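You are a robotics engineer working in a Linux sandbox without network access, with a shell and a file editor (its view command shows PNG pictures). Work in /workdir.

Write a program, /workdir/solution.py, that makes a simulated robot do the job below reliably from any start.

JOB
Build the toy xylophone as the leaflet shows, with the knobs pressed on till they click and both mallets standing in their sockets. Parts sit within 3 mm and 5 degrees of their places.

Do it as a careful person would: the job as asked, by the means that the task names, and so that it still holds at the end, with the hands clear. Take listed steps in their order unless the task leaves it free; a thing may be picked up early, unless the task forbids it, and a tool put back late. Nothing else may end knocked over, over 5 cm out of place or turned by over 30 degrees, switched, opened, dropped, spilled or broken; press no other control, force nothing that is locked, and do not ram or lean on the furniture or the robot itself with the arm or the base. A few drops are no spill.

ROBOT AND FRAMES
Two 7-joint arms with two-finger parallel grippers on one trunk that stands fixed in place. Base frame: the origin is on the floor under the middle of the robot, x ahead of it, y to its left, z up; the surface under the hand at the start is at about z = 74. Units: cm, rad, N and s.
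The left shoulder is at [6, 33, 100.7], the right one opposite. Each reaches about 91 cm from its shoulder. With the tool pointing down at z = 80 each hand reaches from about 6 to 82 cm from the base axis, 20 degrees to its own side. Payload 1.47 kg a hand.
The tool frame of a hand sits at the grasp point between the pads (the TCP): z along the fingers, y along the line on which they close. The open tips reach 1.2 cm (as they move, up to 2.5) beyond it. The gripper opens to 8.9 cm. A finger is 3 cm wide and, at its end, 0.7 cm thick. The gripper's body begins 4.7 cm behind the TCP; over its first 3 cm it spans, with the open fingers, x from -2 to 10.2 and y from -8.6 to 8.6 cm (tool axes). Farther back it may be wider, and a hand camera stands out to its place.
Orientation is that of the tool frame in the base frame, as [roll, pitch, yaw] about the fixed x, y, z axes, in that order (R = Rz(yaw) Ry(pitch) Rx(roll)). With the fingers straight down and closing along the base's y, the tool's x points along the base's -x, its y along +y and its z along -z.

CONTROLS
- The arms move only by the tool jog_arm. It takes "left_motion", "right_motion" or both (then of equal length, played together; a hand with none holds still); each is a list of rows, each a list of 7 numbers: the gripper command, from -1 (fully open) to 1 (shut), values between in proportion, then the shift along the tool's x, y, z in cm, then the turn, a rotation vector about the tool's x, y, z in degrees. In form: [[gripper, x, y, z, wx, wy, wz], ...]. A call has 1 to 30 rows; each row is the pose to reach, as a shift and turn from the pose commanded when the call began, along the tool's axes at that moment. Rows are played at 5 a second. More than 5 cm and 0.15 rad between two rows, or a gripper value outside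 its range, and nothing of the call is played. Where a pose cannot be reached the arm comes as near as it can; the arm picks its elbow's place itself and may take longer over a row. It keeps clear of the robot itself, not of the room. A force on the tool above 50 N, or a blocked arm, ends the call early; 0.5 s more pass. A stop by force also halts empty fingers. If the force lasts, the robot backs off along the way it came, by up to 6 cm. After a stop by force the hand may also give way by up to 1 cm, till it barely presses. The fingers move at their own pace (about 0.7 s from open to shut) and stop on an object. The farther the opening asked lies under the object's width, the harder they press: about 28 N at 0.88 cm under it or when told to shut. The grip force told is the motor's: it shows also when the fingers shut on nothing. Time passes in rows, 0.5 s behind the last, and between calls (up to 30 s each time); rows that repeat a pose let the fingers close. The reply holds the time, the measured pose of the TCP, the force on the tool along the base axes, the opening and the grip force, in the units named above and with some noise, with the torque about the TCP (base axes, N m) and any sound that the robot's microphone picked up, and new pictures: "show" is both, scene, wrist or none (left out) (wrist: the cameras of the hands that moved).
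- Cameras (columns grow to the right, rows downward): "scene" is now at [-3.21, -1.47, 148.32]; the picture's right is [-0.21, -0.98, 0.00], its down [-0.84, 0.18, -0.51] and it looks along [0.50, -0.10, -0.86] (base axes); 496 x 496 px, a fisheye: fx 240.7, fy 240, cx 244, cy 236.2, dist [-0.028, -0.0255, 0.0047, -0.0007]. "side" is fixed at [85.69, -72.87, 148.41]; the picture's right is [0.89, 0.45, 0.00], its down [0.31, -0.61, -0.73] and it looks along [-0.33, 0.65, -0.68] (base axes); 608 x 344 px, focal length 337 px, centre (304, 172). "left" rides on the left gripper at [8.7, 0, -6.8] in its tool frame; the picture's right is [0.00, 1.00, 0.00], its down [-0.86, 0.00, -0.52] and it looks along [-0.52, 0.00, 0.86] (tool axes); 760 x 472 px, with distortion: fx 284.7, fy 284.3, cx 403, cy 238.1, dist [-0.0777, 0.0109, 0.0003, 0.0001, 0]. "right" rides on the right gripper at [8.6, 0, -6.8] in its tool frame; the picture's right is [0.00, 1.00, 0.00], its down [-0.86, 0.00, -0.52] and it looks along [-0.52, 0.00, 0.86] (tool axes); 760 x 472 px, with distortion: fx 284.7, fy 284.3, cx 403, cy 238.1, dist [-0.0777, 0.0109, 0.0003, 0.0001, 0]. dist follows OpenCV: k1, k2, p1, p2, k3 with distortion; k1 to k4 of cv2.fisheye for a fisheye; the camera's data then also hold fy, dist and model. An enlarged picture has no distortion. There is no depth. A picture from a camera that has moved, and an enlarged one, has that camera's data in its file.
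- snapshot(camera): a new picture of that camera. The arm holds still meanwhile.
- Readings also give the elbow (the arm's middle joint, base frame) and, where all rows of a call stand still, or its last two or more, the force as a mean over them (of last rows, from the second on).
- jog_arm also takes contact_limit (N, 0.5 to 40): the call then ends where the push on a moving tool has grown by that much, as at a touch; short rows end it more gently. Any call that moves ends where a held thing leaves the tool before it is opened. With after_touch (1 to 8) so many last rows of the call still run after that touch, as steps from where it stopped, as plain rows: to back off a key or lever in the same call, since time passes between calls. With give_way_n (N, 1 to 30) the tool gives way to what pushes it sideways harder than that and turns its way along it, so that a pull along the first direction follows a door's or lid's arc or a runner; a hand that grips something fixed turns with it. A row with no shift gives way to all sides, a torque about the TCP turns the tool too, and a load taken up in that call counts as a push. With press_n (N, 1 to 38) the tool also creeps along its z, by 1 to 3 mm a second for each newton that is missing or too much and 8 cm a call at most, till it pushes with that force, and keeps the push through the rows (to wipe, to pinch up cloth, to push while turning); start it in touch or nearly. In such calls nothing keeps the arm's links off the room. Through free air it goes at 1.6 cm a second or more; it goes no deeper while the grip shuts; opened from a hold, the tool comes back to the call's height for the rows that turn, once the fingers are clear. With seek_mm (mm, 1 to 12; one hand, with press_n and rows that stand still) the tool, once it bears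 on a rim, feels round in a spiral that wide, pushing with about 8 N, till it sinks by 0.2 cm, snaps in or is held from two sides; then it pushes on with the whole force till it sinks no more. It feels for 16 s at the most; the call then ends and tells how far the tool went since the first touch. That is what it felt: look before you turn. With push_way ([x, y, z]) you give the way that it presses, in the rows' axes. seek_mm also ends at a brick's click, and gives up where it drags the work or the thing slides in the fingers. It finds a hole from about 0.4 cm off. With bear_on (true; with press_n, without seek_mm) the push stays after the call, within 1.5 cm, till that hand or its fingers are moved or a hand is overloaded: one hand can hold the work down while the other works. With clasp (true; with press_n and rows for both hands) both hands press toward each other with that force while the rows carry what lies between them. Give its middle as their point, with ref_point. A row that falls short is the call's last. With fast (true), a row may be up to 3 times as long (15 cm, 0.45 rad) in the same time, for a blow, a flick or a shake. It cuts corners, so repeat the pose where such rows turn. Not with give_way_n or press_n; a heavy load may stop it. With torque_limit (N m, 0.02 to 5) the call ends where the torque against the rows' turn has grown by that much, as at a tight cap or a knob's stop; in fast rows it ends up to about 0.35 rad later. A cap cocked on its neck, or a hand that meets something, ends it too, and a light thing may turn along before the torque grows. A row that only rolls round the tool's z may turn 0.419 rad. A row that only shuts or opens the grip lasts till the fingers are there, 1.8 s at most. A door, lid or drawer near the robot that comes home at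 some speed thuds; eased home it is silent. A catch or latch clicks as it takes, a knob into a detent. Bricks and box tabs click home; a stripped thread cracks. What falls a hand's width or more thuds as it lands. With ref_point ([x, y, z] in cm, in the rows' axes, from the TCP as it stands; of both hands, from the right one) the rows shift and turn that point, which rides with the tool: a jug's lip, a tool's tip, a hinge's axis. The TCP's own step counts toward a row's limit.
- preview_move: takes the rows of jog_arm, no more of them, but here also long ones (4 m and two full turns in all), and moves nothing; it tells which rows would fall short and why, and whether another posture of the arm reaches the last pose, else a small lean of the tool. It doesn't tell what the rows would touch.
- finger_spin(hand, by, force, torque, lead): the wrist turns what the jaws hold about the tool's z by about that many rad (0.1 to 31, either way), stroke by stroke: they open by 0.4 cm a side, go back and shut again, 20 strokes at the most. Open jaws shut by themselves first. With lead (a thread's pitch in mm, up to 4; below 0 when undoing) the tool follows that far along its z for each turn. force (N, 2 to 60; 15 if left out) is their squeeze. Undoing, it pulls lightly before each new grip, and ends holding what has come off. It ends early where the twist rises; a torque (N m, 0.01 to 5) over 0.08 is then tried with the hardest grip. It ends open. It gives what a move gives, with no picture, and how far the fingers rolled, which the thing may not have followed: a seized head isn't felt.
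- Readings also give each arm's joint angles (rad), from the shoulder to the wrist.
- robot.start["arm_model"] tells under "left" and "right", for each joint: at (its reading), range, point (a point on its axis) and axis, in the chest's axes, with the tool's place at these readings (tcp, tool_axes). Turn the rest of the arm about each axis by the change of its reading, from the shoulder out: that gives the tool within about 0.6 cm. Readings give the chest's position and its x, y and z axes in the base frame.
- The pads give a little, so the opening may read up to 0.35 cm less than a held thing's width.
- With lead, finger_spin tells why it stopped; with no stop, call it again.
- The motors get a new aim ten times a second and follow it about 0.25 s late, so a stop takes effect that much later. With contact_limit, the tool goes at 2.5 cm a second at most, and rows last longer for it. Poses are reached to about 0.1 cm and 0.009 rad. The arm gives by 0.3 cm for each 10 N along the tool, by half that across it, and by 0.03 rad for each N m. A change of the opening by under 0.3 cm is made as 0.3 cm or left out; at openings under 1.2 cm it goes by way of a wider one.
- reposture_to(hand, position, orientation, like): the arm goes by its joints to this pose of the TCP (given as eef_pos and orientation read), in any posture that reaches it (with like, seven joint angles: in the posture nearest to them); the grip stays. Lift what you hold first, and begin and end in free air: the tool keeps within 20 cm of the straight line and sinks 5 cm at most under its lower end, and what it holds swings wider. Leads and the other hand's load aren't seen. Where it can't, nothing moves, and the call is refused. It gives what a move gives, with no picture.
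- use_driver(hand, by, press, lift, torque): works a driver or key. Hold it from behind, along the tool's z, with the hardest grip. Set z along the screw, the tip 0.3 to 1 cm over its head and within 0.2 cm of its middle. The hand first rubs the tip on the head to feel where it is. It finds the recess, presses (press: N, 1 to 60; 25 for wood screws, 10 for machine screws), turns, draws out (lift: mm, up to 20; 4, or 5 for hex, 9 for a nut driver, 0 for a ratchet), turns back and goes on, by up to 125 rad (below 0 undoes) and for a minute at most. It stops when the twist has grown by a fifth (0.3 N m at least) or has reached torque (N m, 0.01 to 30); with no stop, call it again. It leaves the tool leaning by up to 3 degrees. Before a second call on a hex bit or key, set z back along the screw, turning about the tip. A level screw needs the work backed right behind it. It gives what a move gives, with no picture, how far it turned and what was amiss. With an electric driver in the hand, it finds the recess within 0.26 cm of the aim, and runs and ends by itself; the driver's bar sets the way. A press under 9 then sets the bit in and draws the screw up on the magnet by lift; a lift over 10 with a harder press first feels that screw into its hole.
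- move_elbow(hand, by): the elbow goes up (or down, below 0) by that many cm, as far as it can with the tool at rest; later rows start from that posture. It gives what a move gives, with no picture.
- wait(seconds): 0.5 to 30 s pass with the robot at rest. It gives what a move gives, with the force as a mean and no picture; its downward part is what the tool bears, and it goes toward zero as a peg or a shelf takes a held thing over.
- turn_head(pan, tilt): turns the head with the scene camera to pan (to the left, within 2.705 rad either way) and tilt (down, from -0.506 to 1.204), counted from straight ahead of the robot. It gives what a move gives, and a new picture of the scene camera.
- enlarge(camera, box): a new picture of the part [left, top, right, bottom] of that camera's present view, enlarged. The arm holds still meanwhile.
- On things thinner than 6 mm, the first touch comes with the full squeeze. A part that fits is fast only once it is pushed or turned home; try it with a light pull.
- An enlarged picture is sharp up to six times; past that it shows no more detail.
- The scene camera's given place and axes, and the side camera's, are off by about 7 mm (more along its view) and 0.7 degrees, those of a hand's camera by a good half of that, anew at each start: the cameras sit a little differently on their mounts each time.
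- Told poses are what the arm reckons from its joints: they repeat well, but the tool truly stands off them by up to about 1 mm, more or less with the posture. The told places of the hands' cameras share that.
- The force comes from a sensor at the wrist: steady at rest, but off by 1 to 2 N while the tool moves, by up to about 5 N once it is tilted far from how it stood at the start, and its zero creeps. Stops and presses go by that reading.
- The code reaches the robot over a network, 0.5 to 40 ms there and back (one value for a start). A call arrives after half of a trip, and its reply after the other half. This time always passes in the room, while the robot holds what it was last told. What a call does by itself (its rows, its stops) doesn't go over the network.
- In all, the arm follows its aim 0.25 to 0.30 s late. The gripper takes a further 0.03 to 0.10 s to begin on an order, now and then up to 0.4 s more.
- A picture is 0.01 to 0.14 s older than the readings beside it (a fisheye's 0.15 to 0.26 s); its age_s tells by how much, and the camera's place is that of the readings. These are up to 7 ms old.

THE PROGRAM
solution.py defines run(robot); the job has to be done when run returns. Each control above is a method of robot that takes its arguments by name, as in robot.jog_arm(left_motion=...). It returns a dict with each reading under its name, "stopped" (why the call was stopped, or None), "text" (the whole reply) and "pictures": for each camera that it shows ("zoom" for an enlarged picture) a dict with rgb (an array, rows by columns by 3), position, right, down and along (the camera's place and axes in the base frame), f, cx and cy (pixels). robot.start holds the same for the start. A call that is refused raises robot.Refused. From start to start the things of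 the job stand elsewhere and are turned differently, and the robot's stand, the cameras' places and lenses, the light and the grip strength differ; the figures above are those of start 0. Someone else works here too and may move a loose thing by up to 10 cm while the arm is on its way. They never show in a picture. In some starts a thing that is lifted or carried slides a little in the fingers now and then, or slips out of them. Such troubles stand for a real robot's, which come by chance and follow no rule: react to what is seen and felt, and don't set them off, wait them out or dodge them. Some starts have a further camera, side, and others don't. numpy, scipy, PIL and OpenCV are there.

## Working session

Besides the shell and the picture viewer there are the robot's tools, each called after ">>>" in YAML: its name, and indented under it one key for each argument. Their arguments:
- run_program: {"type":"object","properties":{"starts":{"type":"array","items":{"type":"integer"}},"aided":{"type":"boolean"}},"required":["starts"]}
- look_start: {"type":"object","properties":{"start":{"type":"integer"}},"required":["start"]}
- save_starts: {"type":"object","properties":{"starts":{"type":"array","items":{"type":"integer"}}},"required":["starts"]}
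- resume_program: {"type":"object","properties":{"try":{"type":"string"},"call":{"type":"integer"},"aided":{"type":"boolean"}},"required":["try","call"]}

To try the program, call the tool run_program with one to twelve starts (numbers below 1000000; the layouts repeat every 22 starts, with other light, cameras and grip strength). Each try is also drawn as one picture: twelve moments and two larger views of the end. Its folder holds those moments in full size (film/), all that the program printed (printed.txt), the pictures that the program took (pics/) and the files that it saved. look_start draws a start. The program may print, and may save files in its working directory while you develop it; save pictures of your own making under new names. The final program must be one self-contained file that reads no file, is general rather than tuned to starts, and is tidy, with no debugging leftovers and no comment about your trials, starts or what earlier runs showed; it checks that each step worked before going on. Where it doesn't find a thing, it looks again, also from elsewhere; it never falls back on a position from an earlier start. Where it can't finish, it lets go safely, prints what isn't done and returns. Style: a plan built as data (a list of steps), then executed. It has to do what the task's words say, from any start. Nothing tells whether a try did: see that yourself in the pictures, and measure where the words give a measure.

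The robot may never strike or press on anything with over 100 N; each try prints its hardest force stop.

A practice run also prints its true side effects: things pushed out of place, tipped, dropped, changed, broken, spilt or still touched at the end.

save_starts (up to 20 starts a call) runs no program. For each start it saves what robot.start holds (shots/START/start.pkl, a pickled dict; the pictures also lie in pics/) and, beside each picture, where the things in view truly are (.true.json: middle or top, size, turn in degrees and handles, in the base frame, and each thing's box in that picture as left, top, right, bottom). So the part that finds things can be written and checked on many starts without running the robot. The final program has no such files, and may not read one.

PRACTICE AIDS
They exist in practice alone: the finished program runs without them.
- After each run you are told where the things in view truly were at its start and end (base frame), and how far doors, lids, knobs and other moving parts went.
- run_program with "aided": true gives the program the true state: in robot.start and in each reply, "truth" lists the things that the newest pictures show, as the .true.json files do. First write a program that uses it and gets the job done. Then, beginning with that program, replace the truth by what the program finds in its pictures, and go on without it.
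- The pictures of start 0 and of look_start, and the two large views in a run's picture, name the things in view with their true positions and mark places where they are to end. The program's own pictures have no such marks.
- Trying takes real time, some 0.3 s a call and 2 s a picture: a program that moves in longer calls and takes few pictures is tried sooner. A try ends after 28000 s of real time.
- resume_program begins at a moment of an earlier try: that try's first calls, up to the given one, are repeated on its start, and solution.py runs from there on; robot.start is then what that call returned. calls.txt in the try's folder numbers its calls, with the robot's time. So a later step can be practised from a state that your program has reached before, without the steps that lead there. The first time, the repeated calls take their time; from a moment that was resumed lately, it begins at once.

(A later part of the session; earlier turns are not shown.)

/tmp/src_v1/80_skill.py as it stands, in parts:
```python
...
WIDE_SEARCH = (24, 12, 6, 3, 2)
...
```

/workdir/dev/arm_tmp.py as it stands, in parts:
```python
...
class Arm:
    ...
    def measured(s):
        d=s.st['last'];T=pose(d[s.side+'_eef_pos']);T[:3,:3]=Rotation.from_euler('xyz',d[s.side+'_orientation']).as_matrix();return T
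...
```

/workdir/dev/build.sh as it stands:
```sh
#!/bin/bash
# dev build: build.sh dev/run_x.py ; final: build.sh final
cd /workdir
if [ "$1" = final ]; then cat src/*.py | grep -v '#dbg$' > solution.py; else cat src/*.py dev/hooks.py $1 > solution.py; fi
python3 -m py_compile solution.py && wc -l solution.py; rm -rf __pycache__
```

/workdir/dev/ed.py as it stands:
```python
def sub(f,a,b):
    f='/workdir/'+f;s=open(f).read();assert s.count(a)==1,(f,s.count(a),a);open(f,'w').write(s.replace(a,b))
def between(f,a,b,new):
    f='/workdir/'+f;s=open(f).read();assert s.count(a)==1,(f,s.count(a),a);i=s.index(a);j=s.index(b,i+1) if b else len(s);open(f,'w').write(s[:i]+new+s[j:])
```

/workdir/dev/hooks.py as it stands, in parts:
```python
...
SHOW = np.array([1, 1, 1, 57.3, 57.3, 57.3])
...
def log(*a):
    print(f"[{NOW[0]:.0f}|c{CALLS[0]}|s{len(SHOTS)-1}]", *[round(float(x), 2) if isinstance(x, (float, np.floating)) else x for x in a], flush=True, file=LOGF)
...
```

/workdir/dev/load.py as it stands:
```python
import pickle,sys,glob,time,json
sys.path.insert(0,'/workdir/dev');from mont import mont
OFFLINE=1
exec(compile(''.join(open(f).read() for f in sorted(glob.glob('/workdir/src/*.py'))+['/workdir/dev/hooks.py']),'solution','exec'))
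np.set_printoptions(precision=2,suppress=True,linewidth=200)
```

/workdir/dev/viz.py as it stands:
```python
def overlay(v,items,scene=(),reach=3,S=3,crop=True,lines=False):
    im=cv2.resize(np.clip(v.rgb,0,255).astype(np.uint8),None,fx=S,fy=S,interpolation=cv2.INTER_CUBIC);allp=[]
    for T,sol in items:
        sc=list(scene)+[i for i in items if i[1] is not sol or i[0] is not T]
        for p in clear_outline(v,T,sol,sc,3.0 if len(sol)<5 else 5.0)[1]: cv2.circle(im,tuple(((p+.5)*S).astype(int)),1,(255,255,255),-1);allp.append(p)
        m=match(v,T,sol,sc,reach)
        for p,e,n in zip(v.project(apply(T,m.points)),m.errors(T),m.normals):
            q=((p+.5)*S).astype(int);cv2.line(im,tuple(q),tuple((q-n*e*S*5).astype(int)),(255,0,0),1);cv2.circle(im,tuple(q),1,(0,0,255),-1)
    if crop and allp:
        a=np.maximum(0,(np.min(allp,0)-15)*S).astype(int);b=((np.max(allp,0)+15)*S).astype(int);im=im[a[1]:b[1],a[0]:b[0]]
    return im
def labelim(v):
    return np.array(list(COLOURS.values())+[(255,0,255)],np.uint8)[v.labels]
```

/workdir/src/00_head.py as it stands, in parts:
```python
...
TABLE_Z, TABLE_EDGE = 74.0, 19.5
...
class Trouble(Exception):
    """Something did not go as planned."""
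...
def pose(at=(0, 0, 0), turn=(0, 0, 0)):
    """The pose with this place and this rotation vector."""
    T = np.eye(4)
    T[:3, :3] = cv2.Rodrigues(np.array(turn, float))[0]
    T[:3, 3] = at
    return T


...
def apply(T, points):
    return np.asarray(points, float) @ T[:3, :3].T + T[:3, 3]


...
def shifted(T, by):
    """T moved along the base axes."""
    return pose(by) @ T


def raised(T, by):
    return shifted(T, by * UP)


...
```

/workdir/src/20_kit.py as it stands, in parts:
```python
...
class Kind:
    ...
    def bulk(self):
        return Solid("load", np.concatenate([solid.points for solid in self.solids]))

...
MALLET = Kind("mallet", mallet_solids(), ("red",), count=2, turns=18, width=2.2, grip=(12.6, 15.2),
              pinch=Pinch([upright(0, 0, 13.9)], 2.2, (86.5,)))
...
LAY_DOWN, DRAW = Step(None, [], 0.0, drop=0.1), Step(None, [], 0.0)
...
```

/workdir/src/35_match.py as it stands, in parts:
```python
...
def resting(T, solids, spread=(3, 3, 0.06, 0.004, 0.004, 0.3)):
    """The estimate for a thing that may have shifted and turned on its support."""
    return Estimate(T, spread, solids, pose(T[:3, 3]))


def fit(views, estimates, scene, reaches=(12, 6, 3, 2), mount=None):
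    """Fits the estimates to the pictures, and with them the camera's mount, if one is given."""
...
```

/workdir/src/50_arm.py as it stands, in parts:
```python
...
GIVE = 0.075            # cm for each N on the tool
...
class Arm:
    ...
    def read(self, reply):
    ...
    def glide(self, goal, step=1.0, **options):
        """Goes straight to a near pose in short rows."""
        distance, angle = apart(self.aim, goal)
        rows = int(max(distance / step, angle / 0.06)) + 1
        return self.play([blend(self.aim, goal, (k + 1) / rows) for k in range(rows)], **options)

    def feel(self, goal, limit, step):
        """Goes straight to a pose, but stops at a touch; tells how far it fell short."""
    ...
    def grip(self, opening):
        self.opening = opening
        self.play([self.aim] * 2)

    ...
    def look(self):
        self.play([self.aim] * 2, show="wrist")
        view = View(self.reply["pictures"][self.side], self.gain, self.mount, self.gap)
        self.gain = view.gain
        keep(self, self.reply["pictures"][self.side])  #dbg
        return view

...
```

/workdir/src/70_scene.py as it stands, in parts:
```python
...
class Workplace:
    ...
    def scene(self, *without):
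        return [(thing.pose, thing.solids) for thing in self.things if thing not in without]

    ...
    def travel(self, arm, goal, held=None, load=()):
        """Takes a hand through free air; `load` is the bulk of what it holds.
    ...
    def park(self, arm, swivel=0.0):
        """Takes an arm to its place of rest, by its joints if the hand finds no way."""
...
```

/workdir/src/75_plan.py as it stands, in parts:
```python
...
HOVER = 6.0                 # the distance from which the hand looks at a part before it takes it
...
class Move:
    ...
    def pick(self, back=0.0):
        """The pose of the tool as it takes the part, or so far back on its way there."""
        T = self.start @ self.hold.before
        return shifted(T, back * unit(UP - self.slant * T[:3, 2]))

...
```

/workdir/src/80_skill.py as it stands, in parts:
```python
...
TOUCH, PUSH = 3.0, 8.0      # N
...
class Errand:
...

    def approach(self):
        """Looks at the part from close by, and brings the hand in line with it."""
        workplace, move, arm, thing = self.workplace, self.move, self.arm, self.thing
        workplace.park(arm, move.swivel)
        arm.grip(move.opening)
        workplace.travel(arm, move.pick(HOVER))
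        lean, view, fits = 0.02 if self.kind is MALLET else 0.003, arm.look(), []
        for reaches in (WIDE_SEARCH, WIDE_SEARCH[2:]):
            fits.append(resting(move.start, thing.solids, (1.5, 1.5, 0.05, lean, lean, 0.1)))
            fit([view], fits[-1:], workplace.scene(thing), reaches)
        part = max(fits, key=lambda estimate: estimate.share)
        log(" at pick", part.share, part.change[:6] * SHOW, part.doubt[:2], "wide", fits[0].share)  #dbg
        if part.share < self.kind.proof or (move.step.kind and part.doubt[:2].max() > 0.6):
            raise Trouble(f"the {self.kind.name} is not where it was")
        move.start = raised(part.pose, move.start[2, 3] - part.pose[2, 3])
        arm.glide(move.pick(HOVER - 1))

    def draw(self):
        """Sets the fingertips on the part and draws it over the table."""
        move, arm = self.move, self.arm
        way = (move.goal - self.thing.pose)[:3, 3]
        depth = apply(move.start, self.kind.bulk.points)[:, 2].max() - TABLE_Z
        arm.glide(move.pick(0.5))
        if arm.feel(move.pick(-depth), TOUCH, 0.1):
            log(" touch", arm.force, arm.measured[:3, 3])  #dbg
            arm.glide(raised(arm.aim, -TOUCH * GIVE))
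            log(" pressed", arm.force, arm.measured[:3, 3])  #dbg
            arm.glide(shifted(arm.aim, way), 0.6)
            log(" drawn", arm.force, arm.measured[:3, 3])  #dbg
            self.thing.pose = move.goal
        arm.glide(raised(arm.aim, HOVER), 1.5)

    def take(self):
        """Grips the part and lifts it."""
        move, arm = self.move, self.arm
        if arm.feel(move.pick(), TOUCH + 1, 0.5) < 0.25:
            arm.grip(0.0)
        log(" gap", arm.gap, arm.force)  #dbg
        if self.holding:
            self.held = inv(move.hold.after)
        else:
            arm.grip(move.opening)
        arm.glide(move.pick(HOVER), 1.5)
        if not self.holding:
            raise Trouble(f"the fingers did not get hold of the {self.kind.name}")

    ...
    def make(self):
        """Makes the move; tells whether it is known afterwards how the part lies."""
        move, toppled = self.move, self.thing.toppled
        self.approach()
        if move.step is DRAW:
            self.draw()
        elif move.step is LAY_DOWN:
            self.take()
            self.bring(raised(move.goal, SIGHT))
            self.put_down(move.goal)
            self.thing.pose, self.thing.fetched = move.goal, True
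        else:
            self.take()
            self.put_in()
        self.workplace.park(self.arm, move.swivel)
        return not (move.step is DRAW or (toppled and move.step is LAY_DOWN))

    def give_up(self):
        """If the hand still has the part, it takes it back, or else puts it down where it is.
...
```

```bash
cd /workdir; cat > /tmp/e4.py <<'E'
exec(open('/workdir/dev/ed.py').read())
K='src/80_skill.py'
between(K,"    def approach(self):","        if arm.feel(move.pick(), TOUCH + 1, 0.5) < 0.25:",'''    def draw(self):
        """Sets the fingertips on the part and draws it over the table."""
        move, arm = self.move, self.arm
        depth = apply(move.start, self.kind.bulk.points)[:, 2].max() - TABLE_Z
        if not arm.feel(move.pick(0.3), TOUCH + 1, 0.5) and arm.feel(move.pick(-depth), TOUCH, 0.1):
            log(" touch", arm.force, arm.measured[:3, 3])  #dbg
            arm.glide(raised(arm.aim, -TOUCH * GIVE))
            arm.glide(shifted(arm.aim, (move.goal - move.start)[:3, 3]), 0.6)
            log(" drawn", arm.force, arm.measured[:3, 3])  #dbg
            self.thing.pose = move.goal
        arm.glide(raised(arm.aim, HOVER), 1.5)

    def take(self):
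        """Looks at the part from close by, grips it and lifts it."""
        workplace, move, arm, thing = self.workplace, self.move, self.arm, self.thing
        lean, view, fits = 0.02 if self.kind is MALLET else 0.003, arm.look(), []
        for reaches in (WIDE_SEARCH, WIDE_SEARCH[2:]):
            fits.append(resting(move.start, thing.solids, (1.5, 1.5, 0.05, lean, lean, 0.1)))
            fit([view], fits[-1:], workplace.scene(thing), reaches)
        part = max(fits, key=lambda estimate: estimate.share)
        log(" at pick", part.share, part.change[:6] * SHOW, part.doubt[:2], "wide", fits[0].share)  #dbg
        if part.share < self.kind.proof or (move.step is not LAY_DOWN and part.doubt[:2].max() > 0.6):
            raise Trouble(f"the {self.kind.name} is not where it was")
        move.start = raised(part.pose, move.start[2, 3] - part.pose[2, 3])
        arm.glide(move.pick(HOVER - 1))
''')
sub(K,"        self.approach()\n","""        self.workplace.park(self.arm, move.swivel)
        self.arm.grip(move.opening)
        self.workplace.travel(self.arm, move.pick(HOVER))
""")
E
python3 /tmp/e4.py; python3 dev/mkresume.py 019_start77 633 2 "globals()['PATIENCE']=6"
```

```text
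2167 solution.py
```

>>> resume_program:
  try: "019_start77"
  call: 633

```text
start 77: the program ran to its end; ended at 1556 s after 99 calls; force stops 0; side effects: none; picture: runs/023_start77/film.png
truly, at the start (base frame, cm): xylophone base middle [51.2, 7.3, 77.2], turned -96.0 degrees; brown rail middle [69.0, 23.5, 75.5], turned -90.0 degrees; brown rail middle [70.8, -8.6, 75.5], turned -95.0 degrees; red bar middle [51.1, 34.1, 74.5], turned -85.0 degrees; orange bar middle [50.7, -25.6, 74.5], turned -97.0 degrees; yellow bar middle [46.1, 49.7, 74.5], turned 154.0 degrees; green bar middle [48.8, 27.5, 74.5], turned -88.0 degrees; teal bar middle [50.2, -31.6, 74.5], turned 100.0 degrees; blue bar middle [61.6, -18.8, 74.5], turned 90.0 degrees; purple bar middle [68.3, 46.7, 74.5], turned 6.0 degrees; pink bar middle [65.5, -26.9, 74.5], turned 108.0 degrees; white keeper strip middle [74.9, 21.0, 74.5], turned -88.0 degrees; white keeper strip middle [75.9, -11.2, 74.5], turned 88.0 degrees; mallet middle [74.3, -30.2, 82.0], turned 88.0 degrees; mallet middle [79.9, -30.3, 82.0], turned 88.0 degrees; black knob middle [64.3, 19.2, 74.8], turned 40.0 degrees
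truly, at the end (base frame, cm): xylophone base middle [51.2, 7.3, 77.2], turned -96.0 degrees; brown rail middle [47.9, 9.3, 77.1], turned -92.0 degrees; brown rail middle [54.8, 8.6, 77.1], turned -100.0 degrees; red bar middle [52.4, 18.7, 77.4], turned -95.0 degrees; orange bar middle [52.0, 15.9, 77.4], turned -96.0 degrees; yellow bar middle [51.7, 13.1, 77.4], turned 84.0 degrees; green bar middle [51.4, 10.4, 77.4], turned -96.0 degrees; teal bar middle [51.3, 7.6, 77.4], turned 84.0 degrees; blue bar middle [50.9, 4.8, 77.4], turned 84.0 degrees; purple bar middle [50.7, 2.0, 77.4], turned -96.0 degrees; pink bar middle [50.3, -0.7, 77.4], turned 84.0 degrees; white keeper strip middle [54.8, 8.7, 79.0], turned 80.0 degrees; white keeper strip middle [47.9, 9.4, 79.0], turned -92.0 degrees; mallet middle [74.3, -30.2, 82.0], turned 88.0 degrees; mallet middle [79.9, -30.3, 82.0], turned 88.0 degrees; black knob middle [47.5, -3.5, 80.4], turned -55.0 degrees
```

```bash
cd /workdir; grep -v -E "held|misfit|  base| press " runs/023_start77/log.txt | cut -c1-150 | tail -n +8 | head -40
```

```text
[1423|c666|s4]  touch [-1.2  1.1  0.8] [60.82 21.77 78.15]
[1426|c668|s4]  drawn [-0.9  1.1  0.6] [65.5  23.47 77.91]
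[1478|c693|s14] stock [] base 0.94 [('knob', array([62.9, 21.1]))]
[1478|c693|s14]  leads 0.90@[63. 21. 75.] 0.90@[63. 21. 75.] 0.89@[63. 21. 75.] 0.19@[ 71. -63.  76.] 0.17@[47. -3. 80.] 0.12@[ 63. -48.  78.] 0.08@[ 
[1508|c703|s18]  study [62.99 21.15 74.85] merit 0.89 [62.98 21.06 74.85] tilt 0.0 yaw 178.17 tidy True 
[1508|c703|s18] MOVE knob l c3 p0 o0 63,21 >47,-4
[1516|c706|s19]  at pick 0.9 [ 0.02  0.   -0.    0.    0.    0.04] [0.04 0.02] wide 0.9
[1521|c709|s19]  gap 1.77 [-0.7  0.2  0.8]
[1534|c717|s22]  lower 0.27
[1545|c724|s23]  tap left 0.15
[1549|c728|s23]   ! left  ['heard: snap'] [-0.6  0.7 21.4]
```

```bash
cd /workdir; ls; ls runs | tail; wc -l src/*.py; cat dev/build.sh
```

```text
dev
pics
runs
shots
solution.py
src
start0
020_start79
020_start92
020_start93
020_start94
020_start96
020_start97
020_start98
021_start97
022_start77
023_start77
  126 src/00_head.py
   84 src/10_solid.py
  235 src/20_kit.py
  131 src/30_view.py
  174 src/35_match.py
  208 src/40_find.py
  288 src/50_arm.py
  247 src/70_scene.py
  309 src/75_plan.py
  235 src/80_skill.py
   64 src/90_run.py
 2101 total
#!/bin/bash
# dev build: build.sh dev/run_x.py ; final: build.sh final
cd /workdir
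if [ "$1" = final ]; then cat src/*.py | grep -v '#dbg$' > solution.py; else cat src/*.py dev/hooks.py $1 > solution.py; fi
python3 -m py_compile solution.py && wc -l solution.py; rm -rf __pycache__
```

```bash
cd /workdir; cat dev/tplan.py; cat dev/run_b.py; cat src/00_head.py
```

```text
exec(open('/workdir/dev/world.py').read())
log=lambda *a:None
def describe2(m):
    h=m.hold;y,p,r=tool_angles(h.after)/DEG;sk=yaw_of(h.before@inv(h.after))/DEG
    return f'{m.thing.kind.name[:4]} {m.arm.side[0]} c{m.cost:.0f} p{p:.0f} o{h.after[0,3]:.0f}'+(f' r{r:.0f}' if abs(r)>1 else '')+(f' k{sk:.0f}' if abs(sk)>1 else '')+(f' s{m.swivel}' if m.swivel else '')+(f' >{m.goal[0,3]:.0f},{m.goal[1,3]:.0f}' if m.step is LAY_DOWN else '')
for st in map(int,sys.argv[1:]):
    w=world(st);out=[];t0=time.time();w.base.solids=list(w.base.solids)
    for step in PLAN:
        seats=list(step.seats);n=0
        while seats:
            things=[t for t in w.things if t.kind is step.kind];t1=time.time();n+=1
            m=Planner(w).choose(things,[w.base.pose@s for s in seats],step) if n<10 else None;t1=time.time()-t1
            if m is None: out.append(f'**{step.kind.name[:4]} NONE {t1:.0f}s');th=max(things,key=lambda t:t.place[0]);k=0
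            else:
                th=m.thing;k=int(np.argmin([norm((w.base.pose@s)[:3,3]-m.goal[:3,3]) for s in seats]))
                if m.cost>7 or m.step is LAY_DOWN or t1>5: out.append(describe2(m)+(f' {t1:.0f}s' if t1>5 else ''))
                if m.step is LAY_DOWN: th.pose=m.goal;th.fetched=True;continue
            w.things.remove(th);s=seats.pop(k);w.base.solids+=[x.moved(s) for x in step.kind.solids]
    print(st,f'{time.time()-t0:.0f}s',' | '.join(out),flush=True)
_run = run
def run(robot):
    try: _run(robot)
    except Exception as t:
        import traceback; log(traceback.format_exc()); print("CRASH", repr(t))
    finally:
        pickle.dump(dict(shots=SHOTS, marks=MARKS), open("log.pkl", "wb"))
"""Builds the toy xylophone of the leaflet: rails, bars, keeper strips, knobs, mallets.

Lengths are in cm and angles in rad. A pose is a 4 x 4 matrix. The parts are found by
fitting their outlines to the pictures of the hand cameras, which are calibrated first.
"""
import contextlib
import functools
import itertools
from dataclasses import dataclass, replace

import cv2
import numpy as np
from scipy import ndimage
from scipy.spatial import ConvexHull, cKDTree
from scipy.spatial.transform import Rotation

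TABLE_Z, TABLE_EDGE = 74.0, 19.5
UP = np.array([0.0, 0.0, 1.0])
DEG = np.pi / 180
SIDES = (1, -1)


class Trouble(Exception):
    """Something did not go as planned."""


class NoWay(Trouble):
    """An arm cannot get to a pose, and has not moved."""


# ---------------------------------------------------------------- poses

def pose(at=(0, 0, 0), turn=(0, 0, 0)):
    """The pose with this place and this rotation vector."""
    T = np.eye(4)
    T[:3, :3] = cv2.Rodrigues(np.array(turn, float))[0]
    T[:3, 3] = at
    return T


def upright(x, y, z, yaw=0.0):
    return pose((x, y, z), (0, 0, yaw))


def spun(yaw):
    return pose(turn=(0, 0, yaw))


def tool(at, yaw, pitch=0.0, roll=0.0):
    """A tool that points down, its camera toward yaw; pitch swings the tips that way."""
    return (upright(*at, yaw) @ pose(turn=(np.pi, 0, 0)) @ pose(turn=(0, pitch, 0))
            @ pose(turn=(roll, 0, 0)))


def tool_angles(T):
    """Yaw, pitch and roll of a tool."""
    return np.array([yaw_of(T), np.arcsin(T[2, 0]), np.arctan2(-T[2, 1], -T[2, 2])])


def inv(T):
    out = np.eye(4)
    out[:3, :3] = T[:3, :3].T
    out[:3, 3] = -T[:3, :3].T @ T[:3, 3]
    return out


def apply(T, points):
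    return np.asarray(points, float) @ T[:3, :3].T + T[:3, 3]


def rotvec(R):
    return Rotation.from_matrix(R[:3, :3]).as_rotvec()


def twist(T):
    """Shift and rotation vector of a pose, as six numbers."""
    return np.r_[T[:3, 3], rotvec(T)]


def shifted(T, by):
    """T moved along the base axes."""
    return pose(by) @ T


def raised(T, by):
    return shifted(T, by * UP)


def yaw_of(T):
    return np.arctan2(T[1, 0], T[0, 0])


def wrap(angle):
    return (angle + np.pi) % (2 * np.pi) - np.pi


def norm(v, axis=None):
    return np.linalg.norm(v, axis=axis)


def unit(v):
    return v / np.maximum(np.linalg.norm(v, axis=-1, keepdims=True), 1e-12)


def blend(A, B, s):
    """The pose at the share s of the way from A to B."""
    T = A @ pose(turn=s * rotvec(inv(A) @ B))
    T[:3, 3] = (1 - s) * A[:3, 3] + s * B[:3, 3]
    return T


def apart(A, B):
    """Distance and angle between two poses."""
    return norm(A[:3, 3] - B[:3, 3]), norm(rotvec(inv(A) @ B))


def akin(A, B):
    distance, angle = apart(A, B)
    return distance < 2.5 and angle < 9 * DEG


def grid(*axes):
    """All combinations of these coordinates, as an array of points."""
    return np.stack(np.meshgrid(*axes, indexing="ij"), -1).reshape(-1, len(axes))
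```

```bash
cd /workdir; cat src/75_plan.py
```

```text
# ---------------------------------------------------------------- choosing a way to carry a part

HOVER = 6.0                 # the distance from which the hand looks at a part before it takes it
SIGHT = 3.0                 # the height over its posts at which a part is first lined up
SWIVELS = (0.0, 0.35, 0.7, -0.35)
SLACKS = (1.4, 0.8)         # how much wider than a part the fingers open to take it
RELEASE_SLACK = 0.7
LEAST_ROOM = 0.15
EASY = 9.0                  # a move that costs more is better made by way of a bare spot


@dataclass
class Hold:
    """How the hand takes a part: poses of the tool in the frame of the part.

    A skewed hand turns the part as it shuts, from the pose `before` to the pose `after`."""
    cost: float
    before: np.ndarray
    after: np.ndarray
    width: float            # between the pads, once they are shut
    span: float             # between the pads, as they meet the part
    slants: tuple = (0, 1)  # the hand may come and go straight up (0), or aslant as it points (1)


def top_hold(kind, cost, offset, pitch, roll=0.0, skew=0.0, slants=Hold.slants):
    """A hold on the sides of an upright part."""
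    tip, half = tip_of(kind.width), kind.width / 2
    T = pose(turn=(roll, 0, 0)) @ tool((0, 0, 0), 0, pitch)
    pad = apply(T, grid(np.linspace(-1.5, 1.5, 16), [0], np.linspace(tip - 4.2, tip, 22)))
    lowest = kind.grip[0] if not roll else 0.1 + (half + 0.68) * abs(np.sin(roll))
    lift = lowest - pad[:, 2].min()
    patch = pad[pad[:, 2] + lift < kind.grip[1]]
    T = shifted(T, (*-patch.mean(0)[:2], lift))
    span = kind.width / np.cos(skew) + (np.ptp(patch[:, 0]) + 0.4) * abs(np.tan(skew))
    return Hold(cost, upright(offset, 0, 0, skew) @ T, pose((offset, 0, 0)) @ T, kind.width, span,
                slants)


def square_holds(kind):
    """Holds that are true enough to seat a part, and in which the camera sees an end of it."""
    holds = [top_hold(kind, 0.25 * rank + 0.6 * (pitch / 15) ** 2, offset, pitch * DEG, slants=(0,))
             for rank, offset in enumerate(kind.offsets) for pitch in (0, 10, 20, 30, 40)]
    ends = [(s * (kind.bounds[1, 0] - 0.4), 0, kind.bounds[1, 2]) for s in SIDES]
    return [hold for hold in holds if kind.round or any(
        -0.8 < down / ahead < 0.6 for _, down, ahead in apply(inv(hold.after @ CAMERA), ends))]


def rough_holds(kind, dice=None):
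    """Holds that will do to fetch a part from a far or cramped place; dice scatter them.

    A skewed pad whose edge slopes too little would climb onto the part instead of turning it."""
    holds = []
    rolls = (0,) if kind.round else (0, 10, -10, 18, -18)[:5 if kind.width < 2 else 3]
    skews = (0,) if kind.round else (0, 12, -12, 22, -22)
    for angles in itertools.product(range(-20, 61, 10), rolls, skews):
        pitch, roll, skew = angles + (dice.uniform(-5, 5, 3) if dice else np.zeros(3))
        slope = min(abs(pitch), 90 - pitch)
        if slope > 13 and abs(np.sin(skew * DEG)) > 0.72 * np.tan(slope * DEG):
            continue
        reach = max(kind.bounds[1, 0] - 1.1 - kind.width / 2 * abs(np.tan(skew * DEG)), 0)
        cost = (pitch / 35) ** 2 + abs(roll) / 4 + (abs(skew) / 10) ** 1.3
        holds += [top_hold(kind, cost + abs(offset) / 4, offset, *np.radians([pitch, roll, skew]))
                  for offset in np.linspace(-reach, reach, 2 * int(reach / 1.5) + 1)]
    return holds


def pinch_holds(kind, pitches=range(0, 360, 15), sideways=(0, -0.6, 0.6, -1.1, 1.1)):
    """Holds for a toppled part, which may lie near the edge or the end of the pads."""
    width = kind.pinch.width
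    return [Hold(abs(aside) + 3 * (0.8 - depth), T, T, width, width)
            for place, pitch, aside, depth in itertools.product(
                kind.pinch.places, pitches, sideways, (0.8, 0.5))
            for T in [place @ tool((0, 0, 0), 0, pitch * DEG)
                      @ pose((aside, 0, depth - tip_of(width)))]]


def touch_holds(thing):
    """Ways to set an edge of the shut fingertips just over a part, however it lies."""
    kind, holds = thing.kind, []
    top = apply(thing.pose, kind.bulk.points)[:, 2].max() + 0.4
    for x, y, _ in [thing.place] if kind is KNOB else apply(thing.pose, kind.spine(9, 1.0)):
        for yaw, pitch in itertools.product(range(0, 360, 15), (0, 20, 40, 50, 60, 66)):
            edge = pose((1.5 * (pitch > 0), 0, -tip_of(0)))
            T = inv(thing.pose) @ tool((x, y, top), yaw * DEG, pitch * DEG) @ edge
            holds.append(Hold(norm(thing.place[:2] - (x, y)) / 2, T, T, 0.0, 0.0))
    return holds


@dataclass
class Move:
    """A way to carry a thing from the pose `start` to the pose `goal`."""
    cost: float
    arm: Arm
    hold: Hold
    thing: Thing
    start: np.ndarray
    opening: float
    goal: np.ndarray = None
    step: Step = None
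    swivel: float = 0.0
    slant: float = 0.0

    def pick(self, back=0.0):
        """The pose of the tool as it takes the part, or so far back on its way there."""
        T = self.start @ self.hold.before
        return shifted(T, back * unit(UP - self.slant * T[:3, 2]))

    @property
    def place(self):
        return raised(self.goal @ self.hold.after, self.step.drop)


def withdrawn(T, step):
    """Where the tool goes after it has let go of a part at the pose T."""
    return T @ pose((0, 0, -SIGHT)) if step is LAY_DOWN else raised(T, step.lead + SIGHT - step.drop)


def hand_cost(arm, obstacles, T, opening):
    """How awkward and how cramped a pose of the hand is; infinite where it is impossible.

    It costs extra if the camera would not see the fingertips against the table."""
    if not -0.75 < T[2, 0] < 0.97 or abs(T[2, 1]) > -1.15 * T[2, 2]:
        return np.inf
    strain = max(arm.chain.strain(T), arm.chain.strain(raised(T, HOVER)))
    if strain == np.inf:
        return strain
    room = obstacles.room(T, hand_solids(opening) + CAMERA_BODY)
    backdrop = apply(T, -1.6 * CAMERA[:3, 3])
    cost = strain + 1 + T[2, 2] + (backdrop[0] < TABLE_EDGE + 1)
    return cost + 1.2 / room if room > LEAST_ROOM else np.inf


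class Planner:
    """Finds moves that the arms can make without touching anything, as things stand now.

    It shuns the holds of spoilt moves, and after several setbacks it tries less handy ones."""

    def __init__(self, workplace, setbacks=0, spoilt=()):
        self.arms, self.spoilt = workplace.arms, [move.pick() for move in spoilt]
        self.obstacles = functools.lru_cache(maxsize=None)(workplace.obstacles)
        self.dice, self.whim = np.random.default_rng(setbacks), np.clip(setbacks - 1, 0, 3)

    def picks(self, arm, hold, things):
        """The ways to take one of the things with this hold."""
        for thing in things:
            for T in thing.kind.alike(thing.pose):
                cost, opening = min(
                    (hand_cost(arm, self.obstacles(arm), T @ hold.before, hold.span + slack) - slack,
                     hold.span + slack) for slack in SLACKS)
                if cost < np.inf and not any(akin(T @ hold.before, U) for U in self.spoilt):
                    cost += hold.cost + self.whim * self.dice.random()
                    yield Move(cost, arm, hold, thing, T, opening)

    def places(self, arm, hold, things, goals, step):
        """The goals at which a part, so held, can be let go, with their costs."""
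        obstacles = self.obstacles(arm, *[thing for thing in things if not thing.tidy])
        costs = [(hand_cost(arm, obstacles, raised(T @ hold.after, step.drop),
                            hold.width + RELEASE_SLACK), T) for T in goals]
        return sorted((place for place in costs if place[0] < np.inf), key=lambda place: place[0])

    def moves(self, things, holds, goals, step):
        """Moves whose two ends are possible, the easiest first."""
        groups = [list(self.picks(arm, hold, things)) for arm in self.arms for hold in holds]
        groups = sorted(filter(None, groups), key=lambda picks: min(pick.cost for pick in picks))
        ends = ((picks, places) for picks in groups[:400]
                if (places := self.places(picks[0].arm, picks[0].hold, things, goals, step)))
        moves = [replace(pick, goal=goal, step=step,
                         cost=pick.cost + cost + 0.01 * norm(goal[:3, 3] - pick.thing.place))
                 for picks, places in itertools.islice(ends, 40)
                 for cost, goal in places[:40] for pick in picks]
        return sorted(moves, key=lambda move: move.cost)

    def rehearse(self, move):
        """Goes through a move in thought and sets its details; tells the pose at which it fails."""
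        arm, chain, hold, step = move.arm, move.arm.chain, move.hold, move.step
        pick, place = move.pick(), move.place
        above, away = raised(place, step.lead + SIGHT - step.drop), withdrawn(place, step)
        wide = hand_solids(move.opening) + CAMERA_BODY
        narrow = hand_solids(hold.width + RELEASE_SLACK) + CAMERA_BODY
        load = [move.thing.kind.bulk.moved(inv(hold.after))]
        before, after = self.obstacles(arm), self.obstacles(arm, move.thing)
        room = 0.3 if hold.span > hold.width else min(after.room(move.pick(0.1), load) - 0.1, 0.3)
        blame = pick
        for move.slant, move.swivel in itertools.product(hold.slants, SWIVELS):
            lift = [move.pick(back) for back in (0.4, 0.8, 1.5, 2.5, 4, HOVER)]
            if any(before.room(T, wide) < LEAST_ROOM or after.room(T, load) < room for T in lift):
                continue
            hover = lift[-1]
            q = before.reach(chain, chain.posture(arm.rest, move.swivel), arm.rest, hover, wide)
            q = before.drive(chain, q, [hover, pick, hover], wide, LEAST_ROOM)
            blame = blame if q is None else place
            q = after.reach(chain, q, hover, above, narrow + load)
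            q = after.drive(chain, q, [above, place, away], narrow, LEAST_ROOM)
            if after.reach(chain, q, away, arm.rest, narrow) is not None:
                return None
        return blame

    def best(self, things, holds, goals, step):
        """The easiest move that takes one of the things to one of the goals, or None."""
        failed = []
        for move in self.moves(things, holds, goals, step)[:3000]:
            if not any(arm is move.arm and (akin(T, move.pick()) or akin(T, move.place))
                       for arm, T in failed):
                failed.append((move.arm, self.rehearse(move)))
                if failed[-1][1] is None:
                    return move
                if len(failed) > 40:
                    break
        return None

    def spots(self, things, holds, seats, step, lean=0.0):
        """Bare places on the table from which a part, lying so, is easily brought to a seat."""
        kind = step.kind
        ways = [(hold.cost + cost, arm, hold) for arm in self.arms for hold in holds
                for cost, _ in self.places(arm, hold, things, seats, step)[:1]]
        yaws = np.arange(12 if lean else 1 if kind.round else 6) * np.pi / 6
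        spots = [upright(x, y, TABLE_Z, yaw) @ kind.tipped(lean)
                 for x, y, yaw in grid(np.arange(30, 72, 5), np.arange(-42, 43, 6), yaws)]
        spine = kind.spine(15)
        for _, arm, hold in sorted(ways, key=lambda way: way[0])[:6]:
            obstacles = self.obstacles(arm)
            good = [T for T in spots if apply(T, spine)[:, 0].min() > 25
                    and obstacles.tree.query(apply(T, spine))[0].min() > kind.width / 2 + 2.5
                    and min(hand_cost(arm, obstacles, U @ hold.before, hold.width + SLACKS[0])
                            for U in kind.alike(T)[::max(kind.turns // 6, 1)]) < 1.8 + 2 * lean]
            if good:
                return good
        return []

    def rescue(self, thing, seats, step):
        """A move that brings a fallen part nearer to standing upright on a bare spot.

        A mallet goes into its socket from a spot on which it lies the right way."""
        kind = thing.kind
        if kind is MALLET:
            holds = pinch_holds(kind, (-30, -45), (1.1,))
            return self.best([thing], holds, seats, step) or self.best(
                [thing], pinch_holds(kind),
                self.spots([thing], holds, seats, step, kind.pinch.leans[0] * DEG)[::7], LAY_DOWN)
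        spots = self.spots([thing], square_holds(kind), seats, step)
        spots.sort(key=lambda T: norm(T[:3, 3] - thing.place))
        spots = [T for spot in spots[::len(spots) // 12 + 1]
                 for T in kind.alike(spot)[::max(kind.turns // 6, 1)]]
        ways = [] if thing.toppled else [(rough_holds(kind), 0)]
        for holds, lean in ways + [(pinch_holds(kind), lean) for lean in kind.pinch.leans]:
            goals = [T @ kind.tipped(s * lean * DEG) for T in spots for s in SIDES]
            if move := self.best([thing], holds, goals, LAY_DOWN):
                return move
        return None

    def slides(self, thing):
        """Clear level ways along which a part gets easier to grip, with what is left of the cost."""
        kind, others = thing.kind, [self.obstacles(arm, thing) for arm in self.arms]
        holds = sorted(rough_holds(kind), key=lambda hold: hold.cost)[:150]
        room = min(others[0].room(raised(thing.pose, 0.2), [kind.bulk]) - 0.1, 1.0)
        for yaw in np.arange(0, 360, 20) * DEG:
            for length in range(1, 15):
                way = length * spun(yaw)[:3, 0]
                T = shifted(thing.pose, way)
                if (others[0].room(raised(T, 0.2), [kind.bulk]) < room
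                        or apply(T, kind.bulk.points)[:, 0].min() < TABLE_EDGE + 5):
                    break
                if length % 3 == 2:
                    yield way, 0.15 * length + min(
                        hold.cost + hand_cost(arm, obstacles, U @ hold.before, hold.span + 1)
                        for arm, obstacles in zip(self.arms, others) for hold in holds
                        for U in kind.alike(T)[::max(kind.turns // 6, 1)])

    def draw(self, thing):
        """A move that draws a part which cannot be gripped over the table, under the fingertips."""
        if thing.kind.foot(thing.pose) > TABLE_Z + 0.3:
            return None
        ways = sorted(self.slides(thing), key=lambda slide: slide[1])[:8]
        solids = hand_solids(0.0) + CAMERA_BODY
        moves = [Move(cost + rest, arm, hold, thing, thing.pose, 0.0, shifted(thing.pose, way), DRAW)
                 for hold in touch_holds(thing) for arm in self.arms
                 for cost in [hold.cost + self.whim * self.dice.random()
                              + hand_cost(arm, self.obstacles(arm), thing.pose @ hold.before, 0.0)]
                 for way, rest in ways if cost + rest < np.inf]
        for move in sorted(moves, key=lambda move: move.cost)[:60]:
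            arm, chain, away = move.arm, move.arm.chain, raised(move.place, HOVER)
            slide = [blend(move.pick(), move.place, s) for s in np.linspace(0, 1, 6)]
            before, after = self.obstacles(arm), self.obstacles(arm, thing)
            for move.swivel in SWIVELS:
                q = chain.posture(arm.rest, move.swivel)
                q = before.reach(chain, q, arm.rest, move.pick(HOVER), solids)
                q = after.drive(chain, q, [move.pick(HOVER), *slide, away], solids, LEAST_ROOM)
                if after.reach(chain, q, away, arm.rest, solids) is not None:
                    return move
        return None

    def choose(self, things, seats, step):
        """The next move: a part to its seat, or else to a spot from which that is easier."""
        kind, holds = step.kind, square_holds(step.kind)
        seats = [T for seat in seats for T in kind.alike(seat)]
        for thing in things:
            if not thing.tidy and (move := self.rescue(thing, seats, step)):
                return move
        tidy = [thing for thing in things if thing.tidy]
        direct = self.best(tidy, holds, seats, step)
        fresh = [thing for thing in tidy if not (direct and thing.fetched)]
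        if fresh and kind is not MALLET and (direct is None or direct.cost > EASY):
            spots = [T for spot in self.spots(fresh, holds, seats, step) for T in kind.alike(spot)]
            for dice in [None] + [self.dice] * 3 * (direct is None):
                if move := self.best(fresh, rough_holds(kind, dice), spots, LAY_DOWN):
                    return move
        return direct or next(filter(None, map(self.draw, things)), None)
```

```bash
cd /workdir; dev/build.sh dev/run_b.py; (timeout 560 python3 dev/tplan.py 0 1 2 3 4 5 6 7 8 > dev/t1.txt 2>&1 &) ; timeout 560 python3 dev/tplan.py 9 10 11 12 13 15 16 18 20 > dev/t2.txt 2>&1; cat dev/t1.txt dev/t2.txt
```

```text
2154 solution.py
0 9s yell l c8 p40 o-1 k-22 >50,24
1 10s pink r c8 p20 o-0 | keep l c5 p30 o-2 k12 s0.35 >45,18 6s
2 12s pink r c6 p30 o-2 >35,-6 7s
3 12s gree l c4 p30 o-2 >40,18 7s | keep r c7 p30 o3
4 8s blue r c8 p10 o2 | purp l c7 p20 o-4 | knob l c7 p60 o-1 s0.35 >40,-6
5 10s oran r c8 p20 o-0 | pink r c1 p-10 o0 >40,-42
6 37s rail r c5 p30 o-0 k-12 >40,-12 | oran r c3 p0 o6 >35,-30 | purp l c4 p0 o0 r10 >30,12 25s | pink r c7 p20 o-0
7 10s purp l c5 p0 o0 r10 >30,12
8 7s knob l c5 p50 o-1 >50,12
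9 20s teal r c8 p20 o-3 r-11 k-12 s0.35 >45,-30 | purp l c7 p20 o-4 | keep r c9 p60 o1 s0.35 12s
10 24s gree l c7 p20 o-2 | teal r c7 p10 o-0 | **blue NONE 19s
11 5s gree l c7 p0 o-4
12 7s red  l c6 p40 o-7 >60,12 | oran r c7 p20 o-0
13 6s 
15 16s rail l c6 p30 o-2 s-0.35 >50,36 5s | pink r c5 p40 o-4 >45,12 | knob l c7 p30 o-0 s0.35
16 9s teal r c10 p40 o-5 k12 >40,0 | pink r c12 p29 o3 r12 k22 >35,-18 | knob l c7 p30 o-0
18 27s blue r c6 p40 o-1 k-12 s-0.35 >40,0 6s | keep l c4 p30 o-0 k12 s0.7 >50,12 16s | knob l c9 p40 o-1 s0.7
20 13s yell l c8 p0 o4 | purp l c9 p50 o-5 k12 >65,12 6s
```

```bash
cd /workdir; grep -n -i "blue" runs/020_start98/log.txt | cut -c1-260 | head -30; grep -n -i "blue" runs/016_start32/log.txt | cut -c1-260 | head; cat dev/world.py
```

```text
119:[389|c200|s57] MOVE blue bar r c15 p20 o0 r-11 k-36 86,-27 LAY >55,-12
122:[406|c208|s58] TROUBLE the fingers did not get hold of the blue bar
123:[454|c231|s68] stock [] base 0.9 [('blue bar', array([ 87.6, -29.9]))]
126:[487|c241|s72] MOVE blue bar r c8 p30 o-4 k-24 88,-30 LAY >55,-12
129:[530|c254|s73] MOVE blue bar l c6 p0 o-0 55,-12 >45,6
107:[451|c219|s65] MOVE blue bar r c15 p20 o0 r-11 k-36 86,-27 LAY >45,-24
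110:[469|c227|s66] TROUBLE the fingers did not get hold of the blue bar
111:[516|c250|s76] stock [] base 0.94 [('blue bar', array([ 87.3, -28.9]))]
114:[550|c260|s80] MOVE blue bar r c5 p40 o-2 s0.35 87,-29 LAY >55,-6
118:[588|c273|s81] MOVE blue bar l c6 p0 o-0 55,-6 >45,6
exec(open('/workdir/dev/load.py').read())
KINDS={k.name:k for k in (BASE,LEAFLET,HOLDER,*PARTS)}
def world(st,path=None):
    class R: start=pickle.load(open(f'/workdir/shots/{st%22}/start.pkl','rb'))
    w=Workplace(R)
    d=pickle.load(open(path or f'/workdir/dev/worlds/{st}.pkl','rb'))
    w.things=[Thing(KINDS[n],T,KINDS[n].solids) for n,T in d['things']];w.base=w.things[0]
    w.clutter.heights=d['heights'].astype(float);w.clutter_points=w.clutter.points()
    for a,m in zip(w.arms,d['mounts']): a.mount=m;a.aim=a.rest;a.joints=a.chain.posture(a.rest)
    return w
def topview(things,cl,S=4):
    im=cv2.applyColorMap(np.uint8(np.clip(cl.heights.reshape(len(cl.XS),-1)[::-1,::-1]*10,0,255)),cv2.COLORMAP_BONE);im=cv2.resize(im,None,fx=S/2,fy=S/2,interpolation=0)
    for t in things:
        for s in t.solids:
            p=apply(t.pose,s.points);p=np.c_[(80-p[:,1])*S,(110-p[:,0])*S].astype(np.int32)
            cv2.polylines(im,[cv2.convexHull(p)],True,tuple(int(min(255,c*1.3+20)) for c in COLOURS.get(s.material,(200,200,200))),1)
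    return im
def views_of(d):
    return [View(s['pic'],s['gain'],d['mounts'][s['side']=='right'],s['gap']) for s in d['shots']]
exec(open('/workdir/dev/viz.py').read())
from PIL import Image
ASSEMBLY=list(BASE.solids)
class Run:
        s.path='/workdir/runs/'+path;s.d=pickle.load(open(s.path+'/log.pkl','rb'));s.shots=s.d['shots']
        s.files=sorted((f for f in glob.glob(s.path+'/pics/*.png') if not f.split('/')[-1].startswith('000')),key=lambda f:int(f.split('/')[-1].split('_')[0]))
    def view(s,k):
        h=s.shots[k];pic=dict(h['pic']);pic['rgb']=np.array(Image.open(s.files[k]).convert('RGB'))
        return View(pic,h['gain'],h['mount'],h['gap'])
    def solids(s,f):
        if f['name']!='base': return KINDS[f['name']].solids
        out=list(BASE.solids)
        for st in PLAN:
            for T in st.seats:
                if len(out)+len(st.kind.solids)<=f['n']+0: out+=[x.moved(T) for x in st.kind.solids]
                else: return out
        return out
    def items(s,k): return [(f['pose'],s.solids(f)) for f in s.shots[k]['fits']]
    def over(s,k,**kw): return overlay(s.view(k),s.items(k),**kw)
def world_at(R,call):
    st=int(R.path.split('start')[-1])
    class B: start=pickle.load(open(f'/workdir/shots/{st%22}/start.pkl','rb'))
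    w=Workplace(B);d=R.d['marks'][max(c for c in R.d['marks'] if c<=call)]
    w.things=[Thing(KINDS[n],T,list(KINDS[n].solids)) for n,T in d['things']];w.base=w.things[0]
    w.seated=[(KINDS[n],s) for n,s in d['seated']]
    for k,s in w.seated: w.base.solids+=[x.moved(s) for x in k.solids]
    w.clutter.heights=d['heights'].astype(float);w.clutter_points=w.clutter.points()
    for a,m,q,T in zip(w.arms,d['mounts'],d['joints'],d['aims']): a.mount=m;a.aim=T;a.joints=q
    return w
```

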